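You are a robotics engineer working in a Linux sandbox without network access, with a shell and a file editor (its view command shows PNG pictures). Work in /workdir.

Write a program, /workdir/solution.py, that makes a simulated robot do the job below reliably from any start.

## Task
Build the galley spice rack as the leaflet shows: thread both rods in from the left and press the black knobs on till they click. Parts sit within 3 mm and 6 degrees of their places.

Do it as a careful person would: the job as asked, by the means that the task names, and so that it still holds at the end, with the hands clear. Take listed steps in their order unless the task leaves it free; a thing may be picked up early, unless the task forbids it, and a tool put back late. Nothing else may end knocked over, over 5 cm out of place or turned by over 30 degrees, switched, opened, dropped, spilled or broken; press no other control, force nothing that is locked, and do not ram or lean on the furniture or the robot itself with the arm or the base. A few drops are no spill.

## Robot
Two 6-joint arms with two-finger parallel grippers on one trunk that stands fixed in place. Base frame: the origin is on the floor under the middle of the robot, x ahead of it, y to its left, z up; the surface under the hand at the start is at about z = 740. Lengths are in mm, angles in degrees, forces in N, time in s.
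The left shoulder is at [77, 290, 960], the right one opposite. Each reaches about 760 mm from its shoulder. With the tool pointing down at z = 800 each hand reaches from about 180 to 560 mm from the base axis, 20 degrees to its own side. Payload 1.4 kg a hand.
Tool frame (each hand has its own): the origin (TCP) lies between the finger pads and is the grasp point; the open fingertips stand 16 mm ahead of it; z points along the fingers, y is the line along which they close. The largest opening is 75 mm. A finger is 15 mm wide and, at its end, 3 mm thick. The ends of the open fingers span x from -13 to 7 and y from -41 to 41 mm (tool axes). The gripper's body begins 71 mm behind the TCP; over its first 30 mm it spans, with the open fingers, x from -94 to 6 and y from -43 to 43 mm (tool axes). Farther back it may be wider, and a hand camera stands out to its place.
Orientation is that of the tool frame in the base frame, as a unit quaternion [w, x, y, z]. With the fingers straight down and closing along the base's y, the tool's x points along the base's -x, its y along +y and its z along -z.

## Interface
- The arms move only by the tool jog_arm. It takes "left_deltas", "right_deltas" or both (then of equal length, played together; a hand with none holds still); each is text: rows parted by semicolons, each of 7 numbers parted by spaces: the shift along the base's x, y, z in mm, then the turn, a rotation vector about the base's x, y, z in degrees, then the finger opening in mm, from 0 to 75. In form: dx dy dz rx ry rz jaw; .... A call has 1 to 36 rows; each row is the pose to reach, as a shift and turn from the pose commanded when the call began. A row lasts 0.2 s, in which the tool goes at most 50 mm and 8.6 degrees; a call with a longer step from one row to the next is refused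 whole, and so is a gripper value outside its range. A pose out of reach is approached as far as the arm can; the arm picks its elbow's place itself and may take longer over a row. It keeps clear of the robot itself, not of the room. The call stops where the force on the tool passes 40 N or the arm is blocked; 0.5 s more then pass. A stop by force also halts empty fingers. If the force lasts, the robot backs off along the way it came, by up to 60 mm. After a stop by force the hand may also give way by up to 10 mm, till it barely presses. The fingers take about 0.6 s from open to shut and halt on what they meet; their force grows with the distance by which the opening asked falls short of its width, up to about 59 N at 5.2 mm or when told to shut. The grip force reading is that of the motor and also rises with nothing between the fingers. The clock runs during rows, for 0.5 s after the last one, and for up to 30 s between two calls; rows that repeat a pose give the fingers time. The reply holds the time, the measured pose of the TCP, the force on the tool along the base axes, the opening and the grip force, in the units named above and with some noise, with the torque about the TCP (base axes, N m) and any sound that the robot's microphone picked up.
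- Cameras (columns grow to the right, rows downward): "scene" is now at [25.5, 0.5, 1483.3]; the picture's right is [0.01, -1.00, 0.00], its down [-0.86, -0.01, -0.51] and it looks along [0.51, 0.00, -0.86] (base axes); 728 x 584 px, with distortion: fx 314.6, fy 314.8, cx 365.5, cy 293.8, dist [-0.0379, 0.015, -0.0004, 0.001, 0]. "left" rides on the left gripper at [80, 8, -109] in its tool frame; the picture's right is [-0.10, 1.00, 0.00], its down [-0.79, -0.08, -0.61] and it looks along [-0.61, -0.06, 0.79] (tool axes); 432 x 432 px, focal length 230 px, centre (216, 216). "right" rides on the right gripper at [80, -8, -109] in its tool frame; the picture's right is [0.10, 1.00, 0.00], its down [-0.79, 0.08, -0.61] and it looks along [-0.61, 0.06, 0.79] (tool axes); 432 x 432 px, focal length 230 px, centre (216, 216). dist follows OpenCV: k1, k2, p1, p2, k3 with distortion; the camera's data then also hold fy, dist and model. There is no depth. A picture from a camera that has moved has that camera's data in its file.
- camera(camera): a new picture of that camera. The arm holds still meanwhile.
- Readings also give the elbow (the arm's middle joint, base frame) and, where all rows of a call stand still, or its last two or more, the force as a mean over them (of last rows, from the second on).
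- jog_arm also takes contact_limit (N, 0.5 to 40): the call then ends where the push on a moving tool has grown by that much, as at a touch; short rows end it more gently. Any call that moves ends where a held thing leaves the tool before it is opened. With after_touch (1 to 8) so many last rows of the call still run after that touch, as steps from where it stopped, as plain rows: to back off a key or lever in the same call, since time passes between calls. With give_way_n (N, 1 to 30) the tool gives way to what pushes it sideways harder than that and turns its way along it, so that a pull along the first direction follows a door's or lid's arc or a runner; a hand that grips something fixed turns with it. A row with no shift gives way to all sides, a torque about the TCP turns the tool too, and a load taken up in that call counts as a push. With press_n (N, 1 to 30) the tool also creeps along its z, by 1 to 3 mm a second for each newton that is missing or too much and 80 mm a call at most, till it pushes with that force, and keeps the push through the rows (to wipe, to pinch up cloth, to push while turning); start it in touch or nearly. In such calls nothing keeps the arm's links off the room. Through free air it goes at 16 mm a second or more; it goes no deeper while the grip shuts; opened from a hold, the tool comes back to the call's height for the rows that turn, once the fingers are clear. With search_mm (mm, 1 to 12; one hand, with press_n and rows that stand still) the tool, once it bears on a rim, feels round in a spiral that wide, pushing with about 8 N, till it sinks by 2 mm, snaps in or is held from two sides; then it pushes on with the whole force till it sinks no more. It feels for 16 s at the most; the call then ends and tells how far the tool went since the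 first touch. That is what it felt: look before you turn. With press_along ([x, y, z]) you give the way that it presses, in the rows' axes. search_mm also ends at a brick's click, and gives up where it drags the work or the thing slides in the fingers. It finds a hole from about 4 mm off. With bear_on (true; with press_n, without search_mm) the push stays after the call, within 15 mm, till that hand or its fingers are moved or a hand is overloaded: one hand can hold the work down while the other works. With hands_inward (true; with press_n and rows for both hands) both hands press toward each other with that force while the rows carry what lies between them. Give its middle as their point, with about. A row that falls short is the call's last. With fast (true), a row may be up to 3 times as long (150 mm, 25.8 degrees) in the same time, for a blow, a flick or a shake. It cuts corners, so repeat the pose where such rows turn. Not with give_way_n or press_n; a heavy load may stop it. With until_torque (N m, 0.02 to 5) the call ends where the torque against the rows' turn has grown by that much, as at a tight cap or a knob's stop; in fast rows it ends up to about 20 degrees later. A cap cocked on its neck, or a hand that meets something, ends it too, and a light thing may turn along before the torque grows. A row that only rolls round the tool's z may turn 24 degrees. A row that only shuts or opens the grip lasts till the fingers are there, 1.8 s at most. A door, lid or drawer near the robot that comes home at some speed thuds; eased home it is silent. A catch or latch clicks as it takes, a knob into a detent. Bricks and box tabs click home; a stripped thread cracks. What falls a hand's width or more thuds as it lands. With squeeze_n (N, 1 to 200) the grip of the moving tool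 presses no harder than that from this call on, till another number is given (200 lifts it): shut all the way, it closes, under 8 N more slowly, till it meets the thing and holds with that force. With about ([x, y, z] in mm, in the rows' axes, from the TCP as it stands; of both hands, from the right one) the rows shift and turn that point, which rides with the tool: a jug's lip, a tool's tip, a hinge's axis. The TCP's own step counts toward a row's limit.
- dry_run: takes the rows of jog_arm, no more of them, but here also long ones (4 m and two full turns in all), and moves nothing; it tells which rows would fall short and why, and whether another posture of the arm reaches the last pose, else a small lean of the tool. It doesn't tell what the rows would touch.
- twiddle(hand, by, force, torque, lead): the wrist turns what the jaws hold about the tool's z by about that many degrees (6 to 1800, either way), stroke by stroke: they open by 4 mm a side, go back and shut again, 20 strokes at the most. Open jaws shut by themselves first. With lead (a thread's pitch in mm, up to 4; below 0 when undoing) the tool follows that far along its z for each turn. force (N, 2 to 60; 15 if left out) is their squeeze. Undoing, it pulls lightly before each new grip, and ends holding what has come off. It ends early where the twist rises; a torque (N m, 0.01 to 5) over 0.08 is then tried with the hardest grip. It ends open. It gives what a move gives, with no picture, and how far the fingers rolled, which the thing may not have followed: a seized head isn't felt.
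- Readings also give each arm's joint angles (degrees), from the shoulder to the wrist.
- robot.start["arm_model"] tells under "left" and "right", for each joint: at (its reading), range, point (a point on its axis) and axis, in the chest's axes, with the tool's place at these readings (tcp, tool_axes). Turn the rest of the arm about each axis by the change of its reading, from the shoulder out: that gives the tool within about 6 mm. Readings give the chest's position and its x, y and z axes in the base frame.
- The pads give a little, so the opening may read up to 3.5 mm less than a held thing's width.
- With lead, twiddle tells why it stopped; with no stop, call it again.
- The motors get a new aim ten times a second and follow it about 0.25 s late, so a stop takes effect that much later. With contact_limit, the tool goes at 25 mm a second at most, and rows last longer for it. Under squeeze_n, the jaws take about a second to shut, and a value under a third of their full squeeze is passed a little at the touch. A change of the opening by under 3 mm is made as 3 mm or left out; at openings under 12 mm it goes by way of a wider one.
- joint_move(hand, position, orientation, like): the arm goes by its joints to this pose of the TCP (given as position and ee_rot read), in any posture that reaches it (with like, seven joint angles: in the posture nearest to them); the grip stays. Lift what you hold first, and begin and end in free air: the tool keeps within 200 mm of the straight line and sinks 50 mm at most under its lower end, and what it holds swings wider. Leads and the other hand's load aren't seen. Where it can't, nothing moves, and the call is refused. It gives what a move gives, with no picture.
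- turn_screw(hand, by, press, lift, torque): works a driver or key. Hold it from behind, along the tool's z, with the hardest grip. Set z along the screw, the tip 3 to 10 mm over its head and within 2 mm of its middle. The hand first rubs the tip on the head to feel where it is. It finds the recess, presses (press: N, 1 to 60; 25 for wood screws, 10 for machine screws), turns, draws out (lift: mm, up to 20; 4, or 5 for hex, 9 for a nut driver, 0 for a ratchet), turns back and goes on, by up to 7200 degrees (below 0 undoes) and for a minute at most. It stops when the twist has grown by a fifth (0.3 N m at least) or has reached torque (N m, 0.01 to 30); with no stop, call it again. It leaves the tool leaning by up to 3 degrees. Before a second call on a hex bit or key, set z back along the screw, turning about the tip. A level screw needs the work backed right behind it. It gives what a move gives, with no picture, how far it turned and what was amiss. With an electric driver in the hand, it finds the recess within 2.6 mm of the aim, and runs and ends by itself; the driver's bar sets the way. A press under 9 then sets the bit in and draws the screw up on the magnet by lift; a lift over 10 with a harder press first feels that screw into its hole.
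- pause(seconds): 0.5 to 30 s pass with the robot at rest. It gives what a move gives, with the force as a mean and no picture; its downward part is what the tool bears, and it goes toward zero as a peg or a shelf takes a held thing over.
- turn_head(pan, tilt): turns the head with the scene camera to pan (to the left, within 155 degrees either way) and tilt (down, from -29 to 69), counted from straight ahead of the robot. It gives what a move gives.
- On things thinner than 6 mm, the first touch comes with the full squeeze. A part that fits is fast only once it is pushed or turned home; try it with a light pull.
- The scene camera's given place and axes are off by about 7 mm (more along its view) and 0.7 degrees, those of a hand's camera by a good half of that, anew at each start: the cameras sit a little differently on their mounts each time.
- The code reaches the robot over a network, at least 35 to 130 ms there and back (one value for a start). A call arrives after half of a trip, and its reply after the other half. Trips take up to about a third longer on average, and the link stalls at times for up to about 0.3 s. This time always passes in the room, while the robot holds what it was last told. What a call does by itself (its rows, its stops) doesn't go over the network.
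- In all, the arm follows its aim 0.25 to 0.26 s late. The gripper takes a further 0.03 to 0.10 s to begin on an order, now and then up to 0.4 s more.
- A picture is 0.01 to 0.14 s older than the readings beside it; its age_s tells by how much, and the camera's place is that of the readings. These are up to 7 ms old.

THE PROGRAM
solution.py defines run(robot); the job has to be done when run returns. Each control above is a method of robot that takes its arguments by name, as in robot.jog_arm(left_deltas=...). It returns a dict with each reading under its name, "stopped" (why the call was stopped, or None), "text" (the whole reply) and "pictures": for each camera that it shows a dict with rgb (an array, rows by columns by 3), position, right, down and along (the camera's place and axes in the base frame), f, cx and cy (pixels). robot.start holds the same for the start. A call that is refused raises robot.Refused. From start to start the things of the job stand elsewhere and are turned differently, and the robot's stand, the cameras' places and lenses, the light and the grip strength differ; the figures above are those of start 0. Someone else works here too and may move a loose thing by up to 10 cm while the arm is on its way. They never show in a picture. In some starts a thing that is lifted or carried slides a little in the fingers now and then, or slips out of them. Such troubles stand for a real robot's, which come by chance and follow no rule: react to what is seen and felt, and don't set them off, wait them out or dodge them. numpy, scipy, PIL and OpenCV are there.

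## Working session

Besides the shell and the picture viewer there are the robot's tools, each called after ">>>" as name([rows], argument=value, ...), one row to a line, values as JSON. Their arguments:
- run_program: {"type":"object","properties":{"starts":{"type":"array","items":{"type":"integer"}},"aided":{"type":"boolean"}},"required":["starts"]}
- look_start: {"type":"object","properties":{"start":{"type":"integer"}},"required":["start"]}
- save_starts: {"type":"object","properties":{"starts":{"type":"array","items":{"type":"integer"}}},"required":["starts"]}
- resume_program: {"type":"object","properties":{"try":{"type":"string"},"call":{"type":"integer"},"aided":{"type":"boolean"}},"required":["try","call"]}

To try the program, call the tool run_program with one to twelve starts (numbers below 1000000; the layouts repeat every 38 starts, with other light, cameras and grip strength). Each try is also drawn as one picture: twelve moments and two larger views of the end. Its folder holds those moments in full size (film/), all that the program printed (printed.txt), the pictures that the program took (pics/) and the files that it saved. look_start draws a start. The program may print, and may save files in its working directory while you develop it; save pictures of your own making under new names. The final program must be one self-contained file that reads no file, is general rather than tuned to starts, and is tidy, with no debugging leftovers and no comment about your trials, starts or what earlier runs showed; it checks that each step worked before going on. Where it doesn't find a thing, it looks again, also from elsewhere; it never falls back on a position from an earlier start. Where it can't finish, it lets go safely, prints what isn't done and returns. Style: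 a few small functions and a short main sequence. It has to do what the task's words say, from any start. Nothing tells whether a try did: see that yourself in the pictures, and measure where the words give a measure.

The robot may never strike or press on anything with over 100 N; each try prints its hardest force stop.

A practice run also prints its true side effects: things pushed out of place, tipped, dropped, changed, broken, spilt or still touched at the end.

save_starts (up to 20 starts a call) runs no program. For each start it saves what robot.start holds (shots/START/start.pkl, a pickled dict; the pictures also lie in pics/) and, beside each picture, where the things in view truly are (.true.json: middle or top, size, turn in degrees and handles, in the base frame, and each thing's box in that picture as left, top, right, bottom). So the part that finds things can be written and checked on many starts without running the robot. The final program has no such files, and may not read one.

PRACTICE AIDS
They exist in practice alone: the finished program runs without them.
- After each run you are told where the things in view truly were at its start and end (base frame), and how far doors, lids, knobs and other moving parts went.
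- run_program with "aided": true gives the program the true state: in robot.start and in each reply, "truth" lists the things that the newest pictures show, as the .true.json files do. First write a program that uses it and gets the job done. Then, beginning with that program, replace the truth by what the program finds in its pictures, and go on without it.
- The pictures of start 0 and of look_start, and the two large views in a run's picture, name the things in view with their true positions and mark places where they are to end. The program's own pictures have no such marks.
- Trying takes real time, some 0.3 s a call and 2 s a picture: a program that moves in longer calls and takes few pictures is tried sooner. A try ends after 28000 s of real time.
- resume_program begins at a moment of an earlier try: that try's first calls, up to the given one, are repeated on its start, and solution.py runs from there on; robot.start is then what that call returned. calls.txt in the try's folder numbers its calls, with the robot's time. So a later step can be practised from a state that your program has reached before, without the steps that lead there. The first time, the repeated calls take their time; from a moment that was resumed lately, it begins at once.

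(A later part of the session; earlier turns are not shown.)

```bash
cd /workdir && cat src/g_hand.py
```

```text
# ---------------------------------------------------------------- keeping clear

def distances(points, shape):
    """For each point how far it is from a shape at least; below 0 inside."""
    return np.min([(points @ planes[:, :3].T + planes[:, 3]).max(1) for planes, _ in shape.blocks], 0)


def separation(movers, things, enough=40.0):
    """The least distance between two lists of placed shapes, up to what is enough."""
    least = enough
    for (a, A), (b, B) in itertools.product(movers, things):
        relative = inv(B) @ A
        corners = carry(relative, a.corners)
        if np.maximum(corners.min(0) - b.high, b.low - corners.max(0)).max() < least:
            least = min(least, max(min(distances(carry(relative, a.probes), b).min(),
                                       distances(carry(inv(relative), b.probes), a).min()), -99))
    return least


def line(A, B, step):
    """Poses from A (left out) to B, at most this many mm and half as many degrees apart."""
    way = gap(A, B)
    n = int(max(np.linalg.norm(way[:3]), 2 * np.linalg.norm(way[3:])) / step) + 1
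    return [moved(A, way * k / n) for k in range(1, n + 1)]


def sweep(a, b, step):
    n = int(np.abs(b - a).max() / step) + 1
    return [a + (b - a) * k / n for k in range(1, n + 1)]


def grown_path(start, goal, clear):
    """Grows trees of clear joint angles from both ends until they meet."""
    def grow(tree, target):
        path = min(tree, key=lambda path: np.linalg.norm((path[-1] - target) * [1, 1, 1, 0.7, 0.6, 0.3]))
        for q in itertools.takewhile(clear, sweep(path[-1], target, 3)):
            tree.append(path := path + [q])
        return path
    trees = [[start]], [[goal]]
    for k in range(160):
        target = np.clip((start, goal)[k % 2] + RANDOM.normal([0, -15, -5, 10, 0, 0], 30), LOWEST + 2, HIGHEST - 2)
        first = grow(trees[k % 2], target)
        second = grow(trees[1 - k % 2], first[-1])
        if np.allclose(first[-1], second[-1]):
            return (first + second[::-1])[::1 - 2 * (k % 2)][1:]


# ---------------------------------------------------------------- moving an arm

STIFFNESS = np.array([80, 80, 80, 10, 10, 10]) * np.pi / 180
FRICTION = np.array([0.25, 0.2, 1.0, 1.0, 0.9, 0.75])
LOAD_FRICTION = np.array([0, 0.13, 0, 0, 0, 0])
SAG = np.array([0, -0.25, -0.25, 0, 0, 0])
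GUARD = 20
RUN_UP = np.array([0, -2.5, 3, -2, 0, 0])
DRIFT = np.array([5, 5, 7, 1.5, 1.5, 1.5])
CLOSE = np.array([0.05, 0.05, 0.08, 0.1, 0.1, 0.15])


def drive(paths, speed=1.0):
    """Commands lists of motor angles, one list for each hand. False if the robot stopped on the way."""
    hands, rows = list(paths), []
    last = [hand.aim for hand in hands]
    for angles in zip(*paths.values()):
        ways = [gap(T, chain(hand.side, q)[-1]) for hand, q, T in zip(hands, angles, last)]
        n = int(max(max(np.linalg.norm(w[:3]) / 48, np.linalg.norm(w[3:]) / 8.3) for w in ways) / speed) + 1
        rows += [[moved(T, w * k / n) for T, w in zip(last, ways)] for k in range(1, n + 1)]
        last = rows[-1]
    while rows:
        n = -(-len(rows) // -(-len(rows) // 36))
        while any(np.linalg.norm(gap(hand.aim, T)[3:]) > 170 for row in rows[:n] for hand, T in zip(hands, row)):
            n -= 1
        texts = collections.ChainMap(*[hand.deltas([row[k] for row in rows[:n]]) for k, hand in enumerate(hands)])
        reply = hands[0].robot.jog_arm(**texts)
        for hand in (hands[0], hands[0].other):
            hand.take(reply)
        stopped = reply["stopped"] or "out of reach" in reply["text"]
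        for hand, T in zip(hands, rows[n - 1]):
            hand.aim = T
            if stopped:
                hand.rebase(1.0)
        for hand in (hands[0], hands[0].other):
            hand.mind_load()
        if stopped:
            return False
        rows = rows[n:]
    return True


class Hand(Linkage):
    """An arm with its gripper and camera. All poses that it is given are true ones."""

    def __init__(self, robot, world, name):
        super().__init__(world, SIDES[name])
        self.robot, self.world, self.name = robot, world, name
        self.other, self.load, self.force = None, None, np.zeros(3)
        self.gripper = world.add("gripper", None, np.eye(4), [0.3, 0.15, 0.3, 0.1, 0.1, 0.1], self)
        self.take(robot.start)
        self.aim, self.wish, self.jaw, self.drift = self.reading, self.q, self.width, np.zeros(6)
        self.friction, self.sense, self.doubt = FRICTION, np.zeros(6), np.tile(np.eye(2) * 0.2 ** 2, (6, 1, 1))
        shot = robot.start["pictures"][name]
        mount = inv(self.reading) @ frame(shot["right"], shot["down"], shot["along"], shot["position"])
        self.camera = Body(world, "camera", CAMERA, nudge(step_of(mount)), [3, 3, 6, 0.45, 0.45, 0.45], self)
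        self.tint = table_tint(shot["rgb"])
        self.picture = Picture(shot, self.tint)

    def take(self, reply):
        w, *v = reply[self.name + "_ee_rot"]
        self.reading = shift(reply[self.name + "_position"])
        self.reading[:3, :3] = Rotation.from_quat([*v, w]).as_matrix()
        self.width, self.reply = reply[self.name + "_gripper_width"], reply
        self.gripper.shape = gripper_shape(round(self.width))
        self.turn_to(joints_for(self.side, self.reading))

    def rebase(self, doubt):
        """Notes that the robot now commands about the pose that it has reached."""
        self.aim, self.wish, self.force, self.drift = self.reading, self.q, np.zeros(3), np.zeros(6)
        self.doubt[:, 0, 0] += doubt ** 2

    def mind_load(self):
        """Notices when the held part has slipped out of the fingers."""
        if self.load and self.width < 2.5:
            part, self.load = self.load, None
            part.attach(None)
            part.found = False
            raise Lost(part)

    def angles(self, T):
        q = self.motors(T)
        if q is None:
            raise NoWay(f"a pose is beyond the {self.name} arm's reach")
        return q

    def frames_at(self, q):
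        return self.footing @ chain(self.side, q + self.zeros + self.give * self.torques)

    @property
    def goal(self):
        """The true pose that was last aimed at."""
        return self.frames_at(self.wish)[-1] @ self.slop

    def links(self, frames, jaw=None):
        return [(gripper_shape(round(self.width if jaw is None else jaw)), frames[6]),
                (CAMERA, frames[6] @ self.camera.local), (WRIST, frames[3]), (FOREARM, frames[2])]

    def parts(self, q, jaw=None, load=True):
        frames = self.frames_at(q)
        held = self.world.family(self.load) if load and self.load else []
        return self.links(frames, jaw) + [(body.shape, frames[6] @ inv(self.pose) @ body.pose) for body in held]

    def apart(self, q, enough, other_q=None):
        """How far the two arms are from each other: truly, and by their motors, which the robot's own guard goes by."""
        other, other_q = self.other, self.other.q if other_q is None else other_q
        by_motors = separation(self.links(chain(self.side, q)), other.links(chain(other.side, other_q)), enough)
        return separation(self.parts(q, load=False), other.parts(other_q, load=False), by_motors)

    def obstacles(self, ignore=()):
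        return self.world.fixtures + [(body.shape, body.pose) for body in self.world.known()
                                      if body not in ignore and not body.rides_on(self) and body.name != "gripper"]

    @contextlib.contextmanager
    def imagined(self, T):
        """For a while the belief has the tool at this pose."""
        real, self.q = self.q, self.angles(T)
        self.correct(0)
        yield
        self.q = real
        self.correct(0)

    def room(self, q, things, enough, jaw=None, load=True):
        """How far the arm is from things, and by its motors from the robot's body."""
        by_motors = separation(self.links(chain(self.side, q), jaw), ROBOT, enough + GUARD) - GUARD
        return separation(self.parts(q, jaw, load), things, by_motors)

    def clearance(self, T, things, jaw=None, margin=3):
        """How far the arm would be from the things at this pose; far below 0 if it is out of reach."""
        return self.room(self.motors(T, False), things, 40, jaw) if self.leeway(T) > margin else -99

    def routes(self, goal):
        """Ways through joint space that keep clear of everything."""
        things, start = self.obstacles() + self.other.parts(self.other.q, load=False), self.wish

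        def room(q):
            return np.array([self.room(q, things, 23, None if self.load else self.jaw), self.apart(q, 46)])
        ends = [(q, room(q)) for q in (start, goal)]

        def clear(q):
            return (room(q) > np.min([(22, 45)] + [near - 2 + 0.6 * np.abs(q - end).max() for end, near in ends], 0)).all()
        neutral = np.array([0, -10, 0, 70, 0, 0])
        lifts = [lambda q: q, lambda q: q + [0, -4, -6, 10, 0, 0], lambda q: q + [0, -10, -10, 20, 0, 0],
                 lambda q: q + (neutral - q) * [0, 0.5, 0.5, 0.5, 0, 0], lambda q: q + (neutral - q) * [0, 1, 1, 1, 1, 0]]
        vias = [[lifts[i](start), lifts[j](goal)] for i, j in sorted(itertools.product(range(5), repeat=2), key=sum)]
        for via in vias:
            stops = [start, *np.clip(via, LOWEST + 2, HIGHEST - 2), goal]
            path = [q for a, b in zip(stops, stops[1:]) if (a != b).any() for q in sweep(a, b, 3)]
            if all(clear(path[k]) for k in RANDOM.permutation(len(path))):
                yield path or [goal]
        yield from filter(None, (grown_path(start, goal, clear) for _ in range(2)))

    def permitted(self, path):
        """Whether the robot's own guard lets the arm follow these motor angles."""
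        led = [q + self.lead(np.sign(q - before)) for before, q in zip([self.q, *path], path)]
        poses = [chain(self.side, q)[-1] for q in led[::-(len(led) // 24 + 1)][::-1]]
        return "fall short" not in self.robot.dry_run(**self.deltas(poses))["text"]

    def deltas(self, poses):
        rows = np.array([gap(self.aim, T) for T in poses])
        for last, row in zip(rows, rows[1:]):
            if np.linalg.norm(row[3:] - last[3:]) > 180:
                row[3:] -= 360 * unit(row[3:])
        return {self.name + "_deltas": ";".join(" ".join(f"{v:.3f}" for v in (*row, self.jaw)) for row in rows)}

    def lead(self, sense):
        """How far the commands must be ahead of the joints to move them this way (-1, 0 or 1 each) against friction."""
        return SAG + sense * (self.friction + LOAD_FRICTION * np.abs(self.torques))

    def commands(self, path, rest=3):
        """What to command so that the joints follow a path. Joints that need not move are left to their friction."""
        path = np.array([self.q, *path])
        senses = np.sign(np.diff(path, axis=0)) * (np.abs(path - self.q).max(0) > CLOSE)
        self.wish, self.sense = path[-1], senses[-1]
        return [q + self.lead(sense) for q, sense in zip([*path, *[path[-1]] * rest], [senses[0], *senses, *[senses[-1]] * rest])]

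    def learn(self, start, noise):
        """Where the joints came to rest tells of their friction and of the pose that the robot really commands,
        unless something was in their way."""
        went = np.where(self.sense != 0, self.sense, np.sign(self.q - start) * (np.abs(self.q - start) > 0.2))
        surprise = self.wish - self.q + self.lead(self.sense) - self.lead(went)
        H = np.c_[-np.abs(went), went]
        self.doubt = self.doubt + np.diag([0.16, 0.025]) ** 2
        PH = np.einsum("jab,jb->ja", self.doubt, H)
        variance = (PH * H).sum(1) + noise ** 2
        if (np.abs(surprise) > 1 + 4 * np.sqrt(variance)).any():
            return
        gain = PH / variance[:, None]
        offset, friction = gain.T * surprise
        self.friction = np.clip(self.friction + friction, FRICTION - 0.45, FRICTION + 0.35)
        step = gap(self.reading, chain(self.side, self.q + offset)[-1])
        if self.doubt[:, 0, 0].min() < 0.4:
            step = np.clip(self.drift + step, -DRIFT, DRIFT) - self.drift
            self.drift = self.drift + step
        self.aim, self.doubt = moved(self.aim, step), self.doubt - gain[:, :, None] * PH[:, None]

    def run(self, path, speed=1.0, noise=0.12):
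        """Follows motor angles through free air."""
        start, self.force = self.q, np.zeros(3)
        if not drive({self: self.commands(path)}, speed):
            raise Trouble(f"the {self.name} arm was stopped on its way")
        self.learn(start, noise)

    def travel(self, T, jaw=None):
        """Goes to a pose through free air. The fingers open no wider before it is there."""
        self.jaw = min(self.jaw, 75 if jaw is None else jaw)
        path = next(filter(self.permitted, itertools.islice(self.routes(self.angles(T)), 6)), None)
        if path is None:
            raise NoWay(f"the {self.name} arm finds no clear way")
        self.run(path[::-2][::-1], 0.6 if self.load else 0.9, 0.3)
        if jaw is not None and jaw > self.jaw:
            self.grip(jaw)

    def glide(self, T, step=8.0):
        """Goes along a straight line through free air. A stretched arm lands better if it always comes from above."""
        goal = self.angles(T)
        if goal[2] < 0 and np.abs(goal - self.q)[1:3].min() < 2:
            return self.run(sweep(self.q, goal + RUN_UP, 1.5) + sweep(goal + RUN_UP, goal, 1))
        self.run([self.angles(P) for P in line(self.pose, T, step)])

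    def poise(self, T, point=(0, 0, 0), within=(0.6, 0.6, 0.8), axes=np.eye(4)):
        """Makes small moves until a point that rides on the tool is where it should be, along the axes of a frame.
        Gives up if something is in the way."""
        misses = []
        for attempt in range(9):
            miss = (carry(T, point) - carry(self.pose, point)) @ axes[:3, :3]
            if np.linalg.norm(miss / within) < 1 + attempt / 10 and np.linalg.norm(gap(self.pose, T)[3:]) < 0.7:
                break
            misses.append(np.linalg.norm(gap(self.pose, T)[:3]))
            if attempt > 1 and min(misses[-2:]) > 5:
                break
            self.glide(T)
        LOG.append(('poise', attempt if np.linalg.norm(miss)<5 else 9, miss))

    def pushing(self, stages, point, step):
        """Commands for straight moves to (pose, force) stages; the force acts at a point that rides on the tool."""
        path, forces, last, force = [], [], self.pose @ shift(point), self.force
        for T, goal in stages:
            poses = line(last, T @ shift(point), step)
            poses += poses[-1:] * int(np.linalg.norm(goal - force) / 4 + 2 - len(poses))
            path += [self.angles(P @ shift(-np.array(point))) for P in poses]
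            forces += list(np.linspace(force, goal, len(poses) + 1)[1:])
            last, force = poses[-1], goal
        give = self.joint_levers(last[:3, 3]) * 0.18 / np.pi / STIFFNESS[:, None]
        forces, self.force = [self.force] + forces + [force] * 3, force
        return [q + give @ f for q, f in zip(self.commands(path), forces)]

    def push(self, *stages, point=np.zeros(3), step=1.5):
        """Goes slowly through stages in which it may touch something. Tells how far the point stays from its goal."""
        drive({self: self.pushing(stages, point, step)})
        miss = carry(stages[-1][0], point) - carry(self.pose, point)
        LOG.append(('say', 'push', miss))
        return miss

    def creep(self, T, step=2.0):
        return self.push((T, np.zeros(3)), step=step)

    def relax(self):
        """Takes away whatever push the arm still has."""
        self.wish, self.force = self.q, np.zeros(3)
        drive({self: [self.q + SAG] * 3})

    def back_off(self):
        """Makes a short move to where there is more room, if the arm has got too near to something."""
        things = self.obstacles()

        def room(T):
            return min(self.clearance(T, things, margin=0), self.apart(self.angles(T), 60) - 30) if self.leeway(T) > 0 else -99
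        now = room(self.pose)
        ways = [way for way in unit(RANDOM.normal(0, 1, (40, 3))) if room(shift(10 * way) @ self.pose) > now]
        if now < 8 and ways:
            self.creep(max((shift(35 * way) @ self.pose for way in ways), key=room), 20)

    def grip(self, jaw):
        """Opens or shuts the fingers and tells the opening."""
        if self.jaw < self.width - 2 < jaw:
            self.relax()
            self.doubt[:, 0, 0] += 0.3 ** 2
        self.jaw = jaw
        drive({self: [joints_for(self.side, self.aim)] * 3})
        return self.width

    def hold(self, part, grip):
        """Notes that the fingers have shut on a part, which now lies flat and midway between them."""
        G = grip.pose @ nudge(step_of(inv(part.pose @ grip.taken) @ self.pose) * [1, 0, 1, 0, 1, 0])
        part.put(inv(G), [1.2, 0.25, 1.2, 0.4, 1.5, 0.4], self, G)
        self.load, self.hold_grip = part, grip

    def look(self):
        """Takes a picture. Tells for each body in view whether it is where it was thought to be."""
        self.picture = Picture(self.robot.camera(camera=self.name)["pictures"][self.name], self.tint)
        bodies = [body for body in self.world.known() if body.name != "gripper"]
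        self.world.screens = self.other.parts(self.other.q)[1:4]
        if self.width > 70 and not self.load:
            self.world.check(self.picture, self.camera, [self.gripper], FLOOR * 2)
        return self.world.observe(self.picture, self.camera, bodies)

    def vantages(self, target, ranges, aside):
        """Clear poses from which the camera has a point in the free part of its picture, off its middle by up to aside."""
        things, mount = self.obstacles(), self.camera.local
        for k in range(9000):
            bold = min(k / 2000, 1)
            T = hand_down([0, 0, 0], *RANDOM.uniform([-140, -35, -50], [140, 60, 50]) * (1 + 0.3 * bold))
            sight = (T @ mount)[:3, :3] @ unit([0, -0.45, 1] + RANDOM.uniform(-1, 1, 3) * [aside, aside / 2, 0])
            T[:3, 3] = target - sight * (RANDOM.uniform(*ranges) + 110 * bold) - T[:3, :3] @ mount[:3, 3]
            if sight[2] < -0.3 and self.leeway(T) > 6 and self.apart(self.angles(T), 66) > 65 - 12 * bold:
                if self.clearance(T, things, None if self.load else 75) > 25:
                    yield T
```

```bash
cd /workdir && cat src/h_survey.py src/i_base.py src/j_plan.py
```

```text
# ---------------------------------------------------------------- finding the things

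def slab(*ranges):
    return Shape("").box(*ranges).done(), np.eye(4)


def leaflets(foot):
    """They stand behind the parts and lean back."""
    return Shape("").box((0, 300), (-900, 900), (0, 300)).done(), shift(foot, 0, TABLE) @ turn(0, 24, 0)


BENCH = slab((100, 1000), (-900, 900), (600, TABLE))
ROBOT = [slab((-200, 150), (-460, 460), (850, 892)), slab((-100, 70), (-70, 70), (850, 1600)),
         slab((-20, 125), (235, 365), (892, 1020)), slab((-20, 125), (-365, -235), (892, 1020))]


def around(centre, radius):
    return lambda spots: np.linalg.norm(spots[:, :2] - centre[:2], axis=1) < radius


def rests(shape):
    """The ways in which a thing lies on the bench."""
    return [standing(0, 0, 0, TABLE - shape.low[2])]


class Workshop:
    """The robot's two hands and the things of the job."""

    def __init__(self, robot):
        self.robot, self.world = robot, (world := World())
        self.left, self.right = self.hands = [Hand(robot, world, name) for name in SIDES]
        self.left.other, self.right.other = self.right, self.left
        world.fixtures = [slab((100, 1000), (-900, 900), (600, 850)), leaflets(630), *ROBOT]
        self.base = world.add("base", BASE)
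        self.holders = [world.add(*named) for named in (("upright holder", UPRIGHT_HOLDER),
                                                        ("board holder", BOARD_HOLDER), ("rod rest", ROD_REST))]
        self.uprights = [world.add("upright", UPRIGHT, shift(x, 7, 23), [0.7, 0.7, 0.3, 0.4, 1, 0.7], self.holders[0])
                         for x in (-52, 0, 52)]
        self.board = world.add("back board", BOARD, shift(0, 0, 6), [1.5, 0.7, 0.3, 1.5, 0.2, 0.5], self.holders[1])
        self.rods = [world.add("rod", ROD, shift(0, y, 21), [3, 0.7, 0.3, 0, 0.2, 0.4], self.holders[2]) for y in (-24, 24)]
        self.knobs = [world.add("knob", KNOB) for _ in range(2)]
        self.surveyed, self.site, self.fitted = False, None, []

    def things(self):
        return [body for body in self.world.known() if body.name != "gripper"]


def parking(hand):
    return hand_down([280, 370 * hand.side, 1010], 0, 10)


def parked(hand):
    return np.linalg.norm(gap(hand.pose, parking(hand))) < 25


def park(hand):
    if not parked(hand):
        hand.travel(parking(hand))


def view(hand, target, ranges, merit, among=12, aside=0.15):
    """Goes to the best of some vantage points and looks."""
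    poses = list(itertools.islice(hand.vantages(np.asarray(target, float), ranges, aside), among))
    for T in sorted(poses, key=merit, reverse=True)[:3]:
        with contextlib.suppress(NoWay):
            hand.travel(T, None if hand.load else 75)
            return hand.look()
    raise NoWay(f"the {hand.name} camera can't get a view")


def steepness(hand, target):
    return lambda T: unit((T @ hand.camera.local)[:3, 3] - target)[2]


def novelty(hand, body):
    """How unsure the camera's place would be at a pose."""
    def merit(T):
        with hand.imagined(T):
            return np.diag(hand.world.spread(hand.camera, body)) @ [1, 1, 1, 9, 9, 9]
    return merit


def find(hand, body, centre, radius, yaws=range(0, 360, 12)):
    """Searches the bench round a point, from one place after another, and confirms the find from a second place."""
    last, body.found = body.pose, False
    for attempt in range(7):
        aside = turn(0, 0, 120 * attempt)[:3, 0] * radius * (0.5 if attempt > 1 else 0)
        target = np.r_[centre[:2], TABLE + 20] + aside
        view(hand, target, (260, 340) if body.shape is KNOB else (330, 420), steepness(hand, target))
        if hand.world.search(hand.picture, hand.camera, body, rests(body.shape), yaws, around(centre, radius)):
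            eye = unit(hand.camera.pose[:3, 3] - body.middle)
            if view(hand, body.middle, (230, 330), lambda T: -abs(unit((T @ hand.camera.local)[:3, 3] - body.middle) @ eye - 0.88)).get(body):
                return
        body.local, body.found = last, False
    raise Trouble(f"the {body.name} was not found")


def calibrate(hand, body):
    """Looks at a body from all sorts of postures, which brings out the arm's errors."""
    for _ in range(5):
        view(hand, body.middle, (240, 380), novelty(hand, body))


def fence(shop):
    """Marks as out of bounds the leaflets behind the job's things and the other job's parts to their left."""
    x, y, _ = np.vstack([carry(body.pose, body.shape.corners) for body in shop.things()]).max(0)
    shop.world.fixtures = [BENCH, leaflets(x + 10), slab((390, 900), (max(y + 5, 200), 900), (600, TABLE + 52)), *ROBOT]


def survey(shop):
    left, right = shop.hands
    for hand in shop.hands:
        park(hand)
    find(right, shop.base, np.array([390, -50]), 260)
    calibrate(right, shop.base)
    find(right, shop.holders[2], np.array([620, -190]), 230, range(-150, -29, 12))
    for knob in shop.knobs:
        find(right, knob, np.array([440, -240]), 250, range(0, 180, 20))
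    park(right)
    calibrate(left, shop.base)
    find(left, shop.holders[0], np.array([420, 160]), 230)
    find(left, shop.holders[1], np.array([600, 120]), 240, range(-180, 0, 12))
    park(left)
    fence(shop)
    shop.surveyed = True


def sighted(hand, body):
    """Looks from above at the place where a body should be."""
    return body.located and view(hand, body.middle, (260, 340), steepness(hand, body.middle)).get(body)


def find_again(shop, body):
    """Looks for a thing where it should be, then for what it stood on, then for itself all round that place."""
    if isinstance(body.parent, Hand):
        return body.loosen(SLIPPED * 3, inv(body.local))
    hand = max(shop.hands, key=lambda hand: body.middle[1] * hand.side - 1000 * bool(hand.load))
    park(hand.other)
    shop.world.fixtures.append(slab(*[(c - 220, c + 220) for c in body.middle[:2]], (600, TABLE + 110)))
    try:
        for thing in dict.fromkeys([body.lead, body]):
            if not (sighted(hand, thing) or sighted(hand, thing)):
                thing.attach(None)
                find(hand, thing, thing.middle, 170)
    finally:
        fence(shop)


def approach(hand, body, G, before, jaw):
    """Brings the tool to just before a pose G on a body, correcting by sight on the way."""
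    far = moved(np.eye(4), step_of(before) * 2)
    hand.travel(far @ body.pose @ G, jaw)
    for offset in (far, before):
        if not hand.look().get(body):
            raise Lost(body)
        hand.poise(before @ body.pose @ G, within=(1.5, 1.5, 2) if offset is far else (0.7, 0.7, 1.5))


# ---------------------------------------------------------------- sliding the base to where both hands can work on it

GRID = np.arange(240, 661, 10), np.arange(-340, 261, 10), np.arange(-180, 180, 7.5)


def upright_takes(shop):
    """For each hand and pitch how easily the uprights can be taken, the easiest first."""
    def eased(hand, upright, pitch):
        grip = next(grip for grip in GRIPS[UPRIGHT] if not grip.lean)._replace(pose=hand_down([0, -6, 72], 90, pitch))
        return 99 if upright in shop.fitted or upright is hand.load else best_take(hand, upright, grip, hand.obstacles())[0]
    return {(hand, pitch): sorted((eased(hand, upright, pitch) for upright in shop.uprights), reverse=True)
            for hand in shop.hands for pitch in (-10, 0, 10, 20)}


def site_leeway(shop, site, takes):
    """The joints' least leeway over the moves that the building will take, with the base at this place.
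    Near the robot's body the hands can't lean back far."""
    left, right = shop.hands
    needs = [left.leeway(site @ hand_down([x, -28, 50], 0, 10)) for x in (-335, -120)]
    needs += [right.leeway(site @ hand_down([150, -28, 46], 180, 35))]
    for k, x in list(enumerate(SLOTS[::-1]))[len(shop.fitted):]:
        best, most = -99, 0.4 * (carry(site, [x, 0, 0])[0] - 292)
        for (hand, pitch), eases in takes.items():
            if pitch <= most and min(eases[k], 24) > best:
                best = max(best, min(eases[k], hand.leeway(site @ hand_down([x, -6, 125], 90, pitch))))
        needs.append(best)
    return min(needs)


def sliding_way(shop):
    """The best way over the bench, as rows of x, y and yaw, from where the base lies to a good site."""
    others = [body for body in shop.things() if body.lead is not shop.base and not isinstance(body.parent, Hand)]
    points = np.vstack([carry(body.pose, body.shape.probes)[:, :2] for body in others])
    points = np.unique(np.round(points / 6), axis=0) * 6
    x, y, yaw = np.meshgrid(*GRID, indexing="ij")
    room = np.zeros(x.shape)
    for k, angle in enumerate(GRID[2]):
        offsets = (points - np.stack([x[..., k], y[..., k]], -1)[:, :, None]) @ turn(0, 0, angle)[:2, :2]
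        room[..., k] = (np.abs(offsets) - BASE.high[:2]).max(-1).min(-1)
    toll = 1 + (np.clip(35 - room, 0, None) / 8) ** 3 + np.clip(270 - x, 0, None) / 8
    cost = np.full(x.shape, np.inf)
    takes = upright_takes(shop)
    for cell in map(tuple, np.argwhere((x >= 270) & (x <= 360) & (y % 20 == 0) & (np.abs(yaw + 90) < 25) & (room > 5))):
        strain = np.clip(24 - site_leeway(shop, standing(x[cell], y[cell], yaw[cell]), takes), 0, None)
        aside = abs(x[cell] - 320) + 4 * max(300 - x[cell], 0) + abs(y[cell]) / 2 + abs(yaw[cell] + 90)
        cost[cell] = 10 * toll[cell] + strain ** 2 + aside / 2
    for _ in range(120):
        cost = np.minimum(cost, toll + minimum_filter(cost, 3, mode=("nearest", "nearest", "wrap")))
    here = [*shop.base.pose[:2, 3], heading(shop.base.pose)]
    cell = tuple(np.abs(axis - value).argmin() for axis, value in zip(GRID, here))
    way, steps = [cell], sorted(itertools.product((-1, 0, 1), repeat=3), key=np.linalg.norm)
    while True:
        near = [(*np.clip(np.add(cell, step)[:2], 0, np.subtract(x.shape[:2], 1)), (cell[2] + step[2]) % x.shape[2]) for step in steps]
        best = min(near, key=lambda c: round(cost[c], 1))
        if not cost[best] + toll[cell] < cost[cell] + 0.2:
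            break
        way.append(cell := best)
    way = np.array([here] + [(x[c], y[c], yaw[c]) for c in way[1:]])
    way[:, 2] = np.unwrap(way[:, 2], period=360)
    way[1:-1] = (way[:-2] + way[1:-1] + way[2:]) / 3
    return way


def pinches(shop):
    """The base is wider than the gripper opens: it is pinched between an end slot and that end, or by an upright in it."""
    if shop.fitted:
        return [(upright.local @ hand_down([0, -6, 82], yaw, pitch), 9, 28)
                for pitch in (0, -15, 20) for upright in shop.fitted[:3] for yaw in (90, -90)]
    return [(hand_down([x, -6, 21], yaw, pitch) @ shift(4, 0, 0), 13.5, 19.5)
            for pitch in (0, -15, 20) for x in (-111.2, 111.2) for yaw in (90, -90)]


def slide(shop, poses):
    """Slides the base through as many of these poses as one hand can reach."""
    base = shop.base

    def reach(hand, G, width, jaw):
        near, far = hand.obstacles([base]), hand.obstacles(shop.world.family(base))
        if hand.load or min(hand.clearance(shift(0, 0, z) @ base.pose @ G, near, jaw, 6) for z in (0, 40)) < 1:
            return 0
        return len(list(itertools.takewhile(lambda P: hand.clearance(P @ G, far, width, 6) > 4, poses)))
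    count, hand, G, width, jaw = max(((reach(hand, *pinch), hand, *pinch) for pinch in pinches(shop) for hand in shop.hands),
                                     key=lambda c: c[0])
    LOG.append(('say', 'slide', len(poses), count, hand.name, G[:3, 3], show(base.pose), show(poses[-1])))
    if count < min(3, len(poses)):
        return False
    park(hand.other)
    approach(hand, base, G, shift(0, 0, 17), jaw)
    if hand.creep(base.pose @ G)[2] > -5 and width - 4 < hand.grip(0) < width + 2:
        base.attach(hand)
        hand.load = base
        with contextlib.suppress(Trouble):
            hand.run([hand.angles(P @ G) for P in poses[:count]], 0.4)
            hand.poise(poses[count - 1] @ G, within=(3, 3, 3))
            hand.creep(shift(0, 0, TABLE - poses[0][2, 3]) @ hand.goal)
        hand.load, base.found = None, True
        base.attach(None)
        base.put(standing(*base.pose[:2, 3], heading(base.pose)), [3, 4, 0.1, 0.05, 0.05, 3])
    hand.grip(jaw)
    hand.creep(shift(0, 0, 45) @ hand.pose, 4)
    if not hand.look().get(base):
        raise Lost(base)
    return True


def astray(shop):
    """How far the farther end of the base is from where it should be."""
    ends = [[-118, 0, 0], [118, 0, 0]]
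    return np.inf if shop.site is None else np.linalg.norm(carry(shop.base.pose, ends) - carry(shop.site, ends), axis=1).max()


def place_base(shop):
    """Brings the base, with what is built on it, to where both hands can work on it, as near as it will go."""
    for attempt in range(7 if astray(shop) > 28 else 0):
        way = sliding_way(shop)
        shop.site = standing(*way[-1])
        if astray(shop) < 12 + 2 * attempt or not slide(shop, [standing(*row, TABLE + (2 if shop.fitted else 4)) for row in way]):
            return


# ---------------------------------------------------------------- choosing how to hold a part

class Grip(collections.namedtuple("Grip", "pose lean width jaw cost fits detour")):
    """A tool pose in a part's frame. The tool may come with a lean; the part then turns as the fingers shut.
    With some grips the part can be fitted; detour is the cost of changing to another one."""

    @property
    def taken(self):
        return self.pose @ turn(self.lean, 0, 0)

    def twins(self, shape):
        return [self._replace(pose=twin @ self.pose) for twin in TWINS[shape]]


def spins(n):
    return [turn(360 * k / n, 0, 0) for k in range(n)]


def upright_grips():
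    return [Grip(hand_down([0, -6, 72], yaw, pitch), lean, 9, 28, abs(pitch - 5) / 8 + abs(lean), True, 100)
            for yaw in (90, -90) for pitch in (-20, -10, -5, 0, 5, 10, 15, 20, 30) for lean in (0, -7, 7)]


def board_grips():
    return [Grip(hand_down([x, 0, 74], 0, pitch), lean, 7, 30, abs(pitch - 10) / 8 + abs(lean) * 0.6 + abs(x) / 20,
                 abs(x) < 80, 25 - abs(x) / 20)
            for x in (-105, -70, -40, 40, 70, 105) for pitch in (-20, 0, 15, 30, 45, 60, 70) for lean in range(-20, 21, 5)]


def rod_grips():
    poses = [(x, hand_down([x, 0, 0], yaw, pitch) @ shift(0, 0, -8))
             for x in (-92, -86, -40, 0, 30, 48, 90) for yaw in (0, 180) for pitch in range(-45, 46, 15)]
    return [Grip(G, 0, 9.6, 20, abs(G[0, 2]) * 7 + (x == -86), x < -50, (20 + abs(x - 40) / 10 if x >= 0 else 45) + 20 * G[0, 2])
            for x, G in poses if separation([(gripper_shape(12), shift(-2, 0, 0) @ G)], [(ROD, np.eye(4))]) > 0.5]


def knob_grips():
    return [Grip(hand_down([x, 0, 0], yaw, pitch) @ shift(2, 0, -back), 0, 19, 38, abs(abs(pitch) - 35) / 4 + back - 11 - x, True, 25)
            for x in (-2, -6) for yaw in (0, 180) for pitch in range(-35, 36, 10) for back in (9, 11, 13)]


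GRIPS = {UPRIGHT: upright_grips(), BOARD: board_grips(), ROD: rod_grips(), KNOB: knob_grips()}
TWINS = {UPRIGHT: [np.eye(4)], BOARD: [np.eye(4), turn(0, 0, 180)], ROD: spins(24), KNOB: spins(8)}
WAYS = {UPRIGHT: [(0, 0, 0), (0, 0, 35)], BOARD: [(0, 0, 0), (0, 0, 95)], ROD: [(-78, 0, 0), (-240, 0, 0)], KNOB: [(0, 0, 0), (-30, 0, 0)]}
NO_WAY = -1000.0


def ease(hand, poses, jaw, things, slack=0):
    """How well the empty hand can take these poses: far from its joints' limits and clear of things."""
    leeway = min(hand.leeway(T) for T in poses)
    room = hand.room(hand.motors(poses[0], False), things, 6, jaw, load=False) if leeway > 3 - slack / 2 else NO_WAY
    return min(leeway, 22) + 2 * room - 20 * (room < 1.5) if room > 1.5 - slack else NO_WAY


def best_take(hand, part, grip, things):
    """The best of a grip's twins to take a part with, after its ease."""
    def rated(twin):
        T = part.pose @ twin.taken
        return ease(hand, [T, T @ shift(0, 0, -45), shift(0, 0, 35) @ T], grip.jaw, things) if T[2, 2] < 0 else NO_WAY
    return max(((rated(twin), twin) for twin in grip.twins(part.shape)), key=lambda c: c[0])


def best_fit(hand, shape, G, home, things):
    """The ease of the best of the like ways to bring a part home in this grip, and the part's pose for it."""
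    def rated(P):
        poses = [home @ shift(way) @ inv(home) @ P @ G for way in WAYS[shape]]
        return ease(hand, poses, 20, things, 6 if hand.load else 3) if poses[0][2, 2] < 0 else NO_WAY
    return max(((rated(home @ twin), home @ twin) for twin in TWINS[shape]), key=lambda c: c[0])


def best_way(shop, part, home, fitters):
    """The hand and the grip to take a part with: if possible one in which it can be brought home."""
    ways = []
    for hand in shop.hands:
        things, others = hand.obstacles(), hand.obstacles([part])
        for grip in GRIPS[part.shape]:
            taking, twin = best_take(hand, part, grip, things)
            fitting = NO_WAY
            if taking > 0 and grip.fits and hand in fitters:
                fitting = best_fit(hand, part.shape, grip.pose, home, others)[0]
            direct = min(taking, fitting) - grip.cost
            ways.append((max(direct, taking - grip.cost - grip.detour) + RANDOM.normal(0, 0.3), hand, twin))
    return max(ways, key=lambda way: way[0])


def hand_parts(hand, G, jaw):
    return [(gripper_shape(jaw), G), (CAMERA, G @ hand.camera.local)]


def meeting(giver, home):
    """A pose at which the giver can offer its part, and the grip with which the other hand takes it for fitting."""
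    taker, part = giver.other, giver.load
    held, things = inv(part.local), taker.obstacles([part])
    grips = [twin for grip in GRIPS[part.shape]
             if grip.fits and not grip.lean and best_fit(taker, part.shape, grip.pose, home, things)[0] > 20
             for twin in grip.twins(part.shape)]
    grips = [grip._replace(jaw=36) for grip in grips
             if separation(hand_parts(taker, grip.pose, 36), hand_parts(giver, held, 36), 20) > 18]
    offers = []
    for _ in range(12000 if grips else 0):
        grip = grips[RANDOM.integers(len(grips))]
        T = hand_down([0, 0, 0], *RANDOM.uniform([-140, -45, -60], [140, 80, 60]))
        T[:3, 3] = RANDOM.uniform([280, -130, 900], [460, 130, 1020]) - carry(T @ part.local, part.shape.middle)
        P = T @ part.local @ grip.pose
        leeway = giver.leeway(T) if P[2, 2] < 0.3 else 0
        if leeway > 8:
            leeway = min(leeway, taker.leeway(P), taker.leeway(P @ shift(0, 0, -80)), 25)
            if leeway > 8:
                offers.append((leeway - grip.cost - 12 * (P @ taker.camera.local)[2, 2], T, P, grip))
    best = (NO_WAY, None, None)
    for score, T, P, grip in sorted(offers, key=lambda offer: -offer[0])[:80]:
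        own, other = giver.parts(giver.angles(T)), taker.parts(taker.angles(P), grip.jaw)
        apart = giver.apart(giver.angles(T), 55, taker.angles(P))
        if apart > 20 and separation(own + other, things, 30) > 25:
            best = max(best, (score + apart / 2, T, grip), key=lambda c: c[0])
    return best[1:]
```

```bash
cd /workdir && cat src/k_take.py src/m_job.py
```

```text
# ---------------------------------------------------------------- taking parts up

def close_on(hand, part, grip):
    """Brings the open fingers round a part, from above if it lies on the bench, and shuts them."""
    offered = part is hand.other.load

    def before(up, back=0):
        T = part.pose @ grip.taken
        return shift(up * (-T[:3, 2] if offered else unit(EZ - T[:3, 1] * T[2, 1])) - back * T[:3, 2]) @ T
    hand.travel(before(35, 45 * (hand.leeway(before(35, 45)) > 2)), grip.jaw)
    if not offered:
        part.lead.loosen(NUDGED / 4, level_axes(part.lead.pose, part.lead.shape.middle))
    for up in (36, 18):
        if not hand.look().get(part) and not offered:
            raise Lost(part)
        hand.poise(before(up), within=(up / 12,) * 3)
    hand.poise(before(0), within=(1, 1, 1))
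    arrived = np.linalg.norm(gap(hand.pose, before(0))[:3]) < 4
    if not (arrived and grip.width - 3.5 < hand.grip(0) < grip.width + 1.5):
        let_go(hand, grip.jaw)
        raise Lost(part)
    hand.hold(part, grip)


def take(hand, part, grip):
    holder = part.lead
    close_on(hand, part, grip)
    if holder is not part:
        holder.loosen(NUDGED)
    hand.creep(shift(0, 0, 32) @ hand.pose, 3)


def let_go(hand, jaw):
    """Opens the fingers and draws them back, as far as the arm can."""
    hand.load = None
    hand.grip(jaw)
    ways = [shift(up * EZ - back * hand.pose[:3, 2]) @ hand.pose for up, back in ((15, 40), (0, 40), (35, 10), (0, 20))]
    away = max(ways, key=lambda T: min(hand.leeway(T), 3))
    for _ in range(2):
        if np.linalg.norm(gap(hand.pose, away)[:3]) > 6:
            hand.creep(away, 4)


def set_down(hand):
    """Lays the held part on a free spot of the bench, if possible where the right hand has it handy."""
    part, things = hand.load, hand.obstacles()
    G, others = inv(part.local), [thing for thing in things if thing is not BENCH]

    def laid(x, y, R):
        return shift(x, y, TABLE - carry(R, part.shape.corners)[:, 2].min()) @ R

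    def merit(P):
        room = separation([(part.shape, P)], others, 90)
        handy = room / 2 - abs(P[1, 3] + 200) / 4 - abs(heading(P) - 80) / 10
        return NO_WAY * 2 if room < 15 else handy + ease(hand, [P @ G, shift(0, 0, 40) @ P @ G], hand.hold_grip.jaw, things)
    if part.shape.stuff == "wood":
        lies = [G @ turn(lean, 0, 0) @ inv(G) for lean in (-50, 50)]
    else:
        lies = [max(TWINS[part.shape], key=lambda twin: -(twin @ G)[2, 2])]
    P = max((laid(x, y, turn(0, 0, yaw) @ lie) for x in range(330, 451, 40) for y in range(-260, 261, 40)
             for yaw in (-90, 0, 60, 80, 100, 180) for lie in lies), key=merit)
    hand.travel(shift(0, 0, 40) @ P @ G)
    hand.poise(shift(0, 0, 6) @ P @ G, within=(3, 3, 1.5))
    hand.creep(shift(0, 0, -1) @ P @ G)
    part.put(P, [3, 3, 0.1, 0.05, 0.05, 3], axes=level_axes(P, part.shape.middle))
    part.found = True
    let_go(hand, hand.hold_grip.jaw)


def regrip(giver, home):
    """Passes the held part to the other hand; a knob is put down to be taken anew."""
    part = giver.load
    if part.shape is KNOB:
        return set_down(giver)
    T, grip = meeting(giver, home)
    require(grip, f"the {part.name} can't be handed over")
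    park(giver.other)
    giver.travel(T)
    part.loosen(SLIPPED, inv(part.local))
    close_on(giver.other, part, grip)
    let_go(giver, grip.jaw)
    park(giver)


# ---------------------------------------------------------------- bringing a held part to its place

LEVEL = NONE = np.zeros(3)


class Fitting:
    """A held part, or else the gripper itself, and its home on the rack.
    Offsets, tilts and forces are those of one of its points, in the rack's axes."""

    def __init__(self, hand, rack, home, point):
        self.hand, self.part = hand, hand.load or hand.gripper
        self.rack, self.home, self.point = rack, home, np.array(point, float)

    @property
    def place(self):
        return self.rack.pose @ shift(carry(self.home, self.point))

    @property
    def tip(self):
        return carry(self.part.local, self.point)

    @property
    def offset(self):
        return carry(inv(self.place) @ self.part.pose, self.point)

    def tool(self, offset, tilt=(0, 0, 0)):
        return self.place @ shift(offset) @ turn(tilt) @ inv(self.place) @ self.rack.pose @ self.home @ inv(self.part.local)

    def poise(self, offset, tilt=(0, 0, 0), within=(1, 1, 1)):
        self.hand.poise(self.tool(offset, tilt), self.tip, within, self.place)

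    def line_up(self, offset, within):
        """Poises at an offset until the hand's own camera agrees."""
        for _ in range(4):
            self.poise(offset, within=within)
            self.rack.loosen([0.5, 0.5, 0, 0, 0, 0.2])
            self.hand.look()
            if np.linalg.norm((self.offset - offset) / within) < 1.4:
                return

    def push(self, *stages, step=1.5):
        """Each stage is an offset, a tilt and a force. Tells the offset that was reached."""
        self.hand.push(*[(self.tool(offset, tilt), self.place[:3, :3] @ force) for offset, tilt, force in stages],
                       point=self.tip, step=step)
        LOG.append(('say', 'at', self.offset.round(1), rotvec(inv(self.rack.pose @ self.home) @ self.part.pose).round(1)))
        return self.offset

    @contextlib.contextmanager
    def or_back(self, offset):
        """If anything goes wrong, draws straight back to an offset; the rack may have moved meanwhile."""
        try:
            yield
        except Trouble:
            if self.part.rides_on(self.hand):
                self.push((np.where(offset, offset, self.offset), LEVEL, NONE), step=3)
            self.rack.loosen([3, 3, 0, 0, 0, 1.5])
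            raise

    def make_room(self, offset):
        """Parks the other hand if it would be in the way at this offset."""
        if self.hand.apart(self.hand.angles(self.tool(offset)), 56) < 55:
            park(self.hand.other)

    def doubt(self, spread, weights):
        """How unsure the offset is, weighted along the rack's axes."""
        J = np.linalg.solve(twists(shift(self.place[:3, 3]) @ turn(rotvec(self.rack.pose))), twists(self.part.pose))
        return np.sqrt(np.diag(J @ spread @ J.T) @ weights)

    def left_after(self, eye, T, target, spread):
        """The spread that would be left after a look from a pose."""
        world, noise = eye.world, np.diag(FLOOR ** 2)
        with eye.imagined(T):
            for body in (self.part, target):
                seen = View(eye.picture, eye.camera.pose, body.pose, *world.scene([body]))
                A = np.linalg.solve(twists(self.part.pose), twists(body.pose))
                noise = noise + A @ np.linalg.inv(seen.across.T @ (seen.across * seen.weight[:, None]) + np.eye(6) * 1e-3) @ A.T
        return spread - spread @ np.linalg.solve(spread + noise, spread)

    def watch(self, target, weights, enough):
        """The other hand's camera measures where the part is against its target, from as many places as it takes."""
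        eye, world = self.hand.other, self.hand.world
        self.part.loosen(SLIPPED, inv(self.part.local))
        self.hand.look()
        for count in range(4):
            world.screens = self.hand.parts(self.hand.q)[1:4]
            spread = world.spread(target, self.part)
            LOG.append(('say', 'doubt', self.doubt(spread, weights)))
            if self.doubt(spread, weights) < enough:
                return
            try:
                seen = view(eye, carry(self.part.pose, self.point), (160, 290),
                            lambda T: -self.doubt(self.left_after(eye, T, target, spread), weights), 25, 0.6)
            except NoWay:
                return
            if not seen.get(target) and seen.get(target) is not None:
                raise Lost(target)
            if not seen.get(self.part):
                self.part.loosen(SLIPPED * 2, inv(self.part.local))
        if not seen.get(self.part):
            raise Lost(self.part)


# ---------------------------------------------------------------- the job

def add(shop, parts, home, fitters, fit):
    place_base(shop)
    fit(shop, *fetch(shop, parts, home, fitters))


def hole(shop, slot, height):
    """The frame of an upright's hole, at the height where a rod rests in it, in the base's axes."""
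    upright = min(shop.uprights, key=lambda upright: abs(upright.local[0, 3] - slot))
    return shift(0, *carry(upright.local, [0, -28, height - 0.7])[1:])


def steps(shop):
    """What is to be done, in the leaflet's order: a name, whether it is done, and how to do it."""
    def has(count):
        return lambda: len(shop.fitted) >= count
    yield "find the parts", lambda: shop.surveyed, lambda: survey(shop)
    for k, x in enumerate(SLOTS[::-1]):
        yield "set an upright", has(1 + k), lambda: add(shop, shop.uprights, shift(x, 0.7, 18), shop.hands, fit_upright)
    yield "slide in the back board", has(4), lambda: add(shop, [shop.board], shift(0, 28, 18), shop.hands, fit_board)
    for k, z in enumerate((28, 60)):
        yield "thread a rod", has(5 + k), lambda: add(shop, shop.rods, shift(4, 0, 0) @ hole(shop, -100, z), [shop.left], fit_rod)
        yield ("push the rod home", lambda: shop.fitted[4 + k].local[0, 3] > 2,
               lambda: push_home(shop, shop.fitted[4 + k], shift(4, 0, 0) @ hole(shop, -100, z)))
    for k, z in enumerate((28, 60)):
        yield "press a knob on", has(7 + k), lambda: add(shop, shop.knobs, hole(shop, 100, z) @ standing(116, 0, 180, 0), [shop.right], fit_knob)


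def recover(shop, trouble):
    """Takes stock after a mishap: gets the hands clear and looks for whatever is missing."""
    for hand in shop.hands:
        if hand.force.any():
            hand.relax()
        hand.back_off()
    if shop.surveyed:
        if isinstance(trouble, Lost):
            find_again(shop, trouble.body)
        for body in shop.world.bodies:
            if not body.located:
                find_again(shop, body)


def persist(shop, done, step):
    """Tries a step until it is done. Gives the last trouble if it never is."""
    trouble = None
    for _ in range(12):
        try:
            if trouble:
                recover(shop, trouble)
            if not done():
                step()
            return require(done(), "the step did not work out")
        except (Trouble, shop.robot.Refused) as error:
            trouble = error
            HOOK(shop, error)
    return trouble


def withdraw(shop):
    """Puts down what the hands still hold and takes them clear."""
    for hand in shop.hands:
        persist(shop, lambda: not hand.load, lambda: set_down(hand))
    for hand in shop.hands:
        persist(shop, lambda: parked(hand), lambda: park(hand))


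def build(shop):
    todo = steps(shop)
    for name, done, step in todo:
        trouble = persist(shop, done, step)
        HOOK(shop, None)
        if trouble:
            print(f"Stopped: {trouble}. Not done:", ", ".join([name] + [later[0] for later in todo]))
            break
    withdraw(shop)


def run(robot):
    build(Workshop(robot))
```

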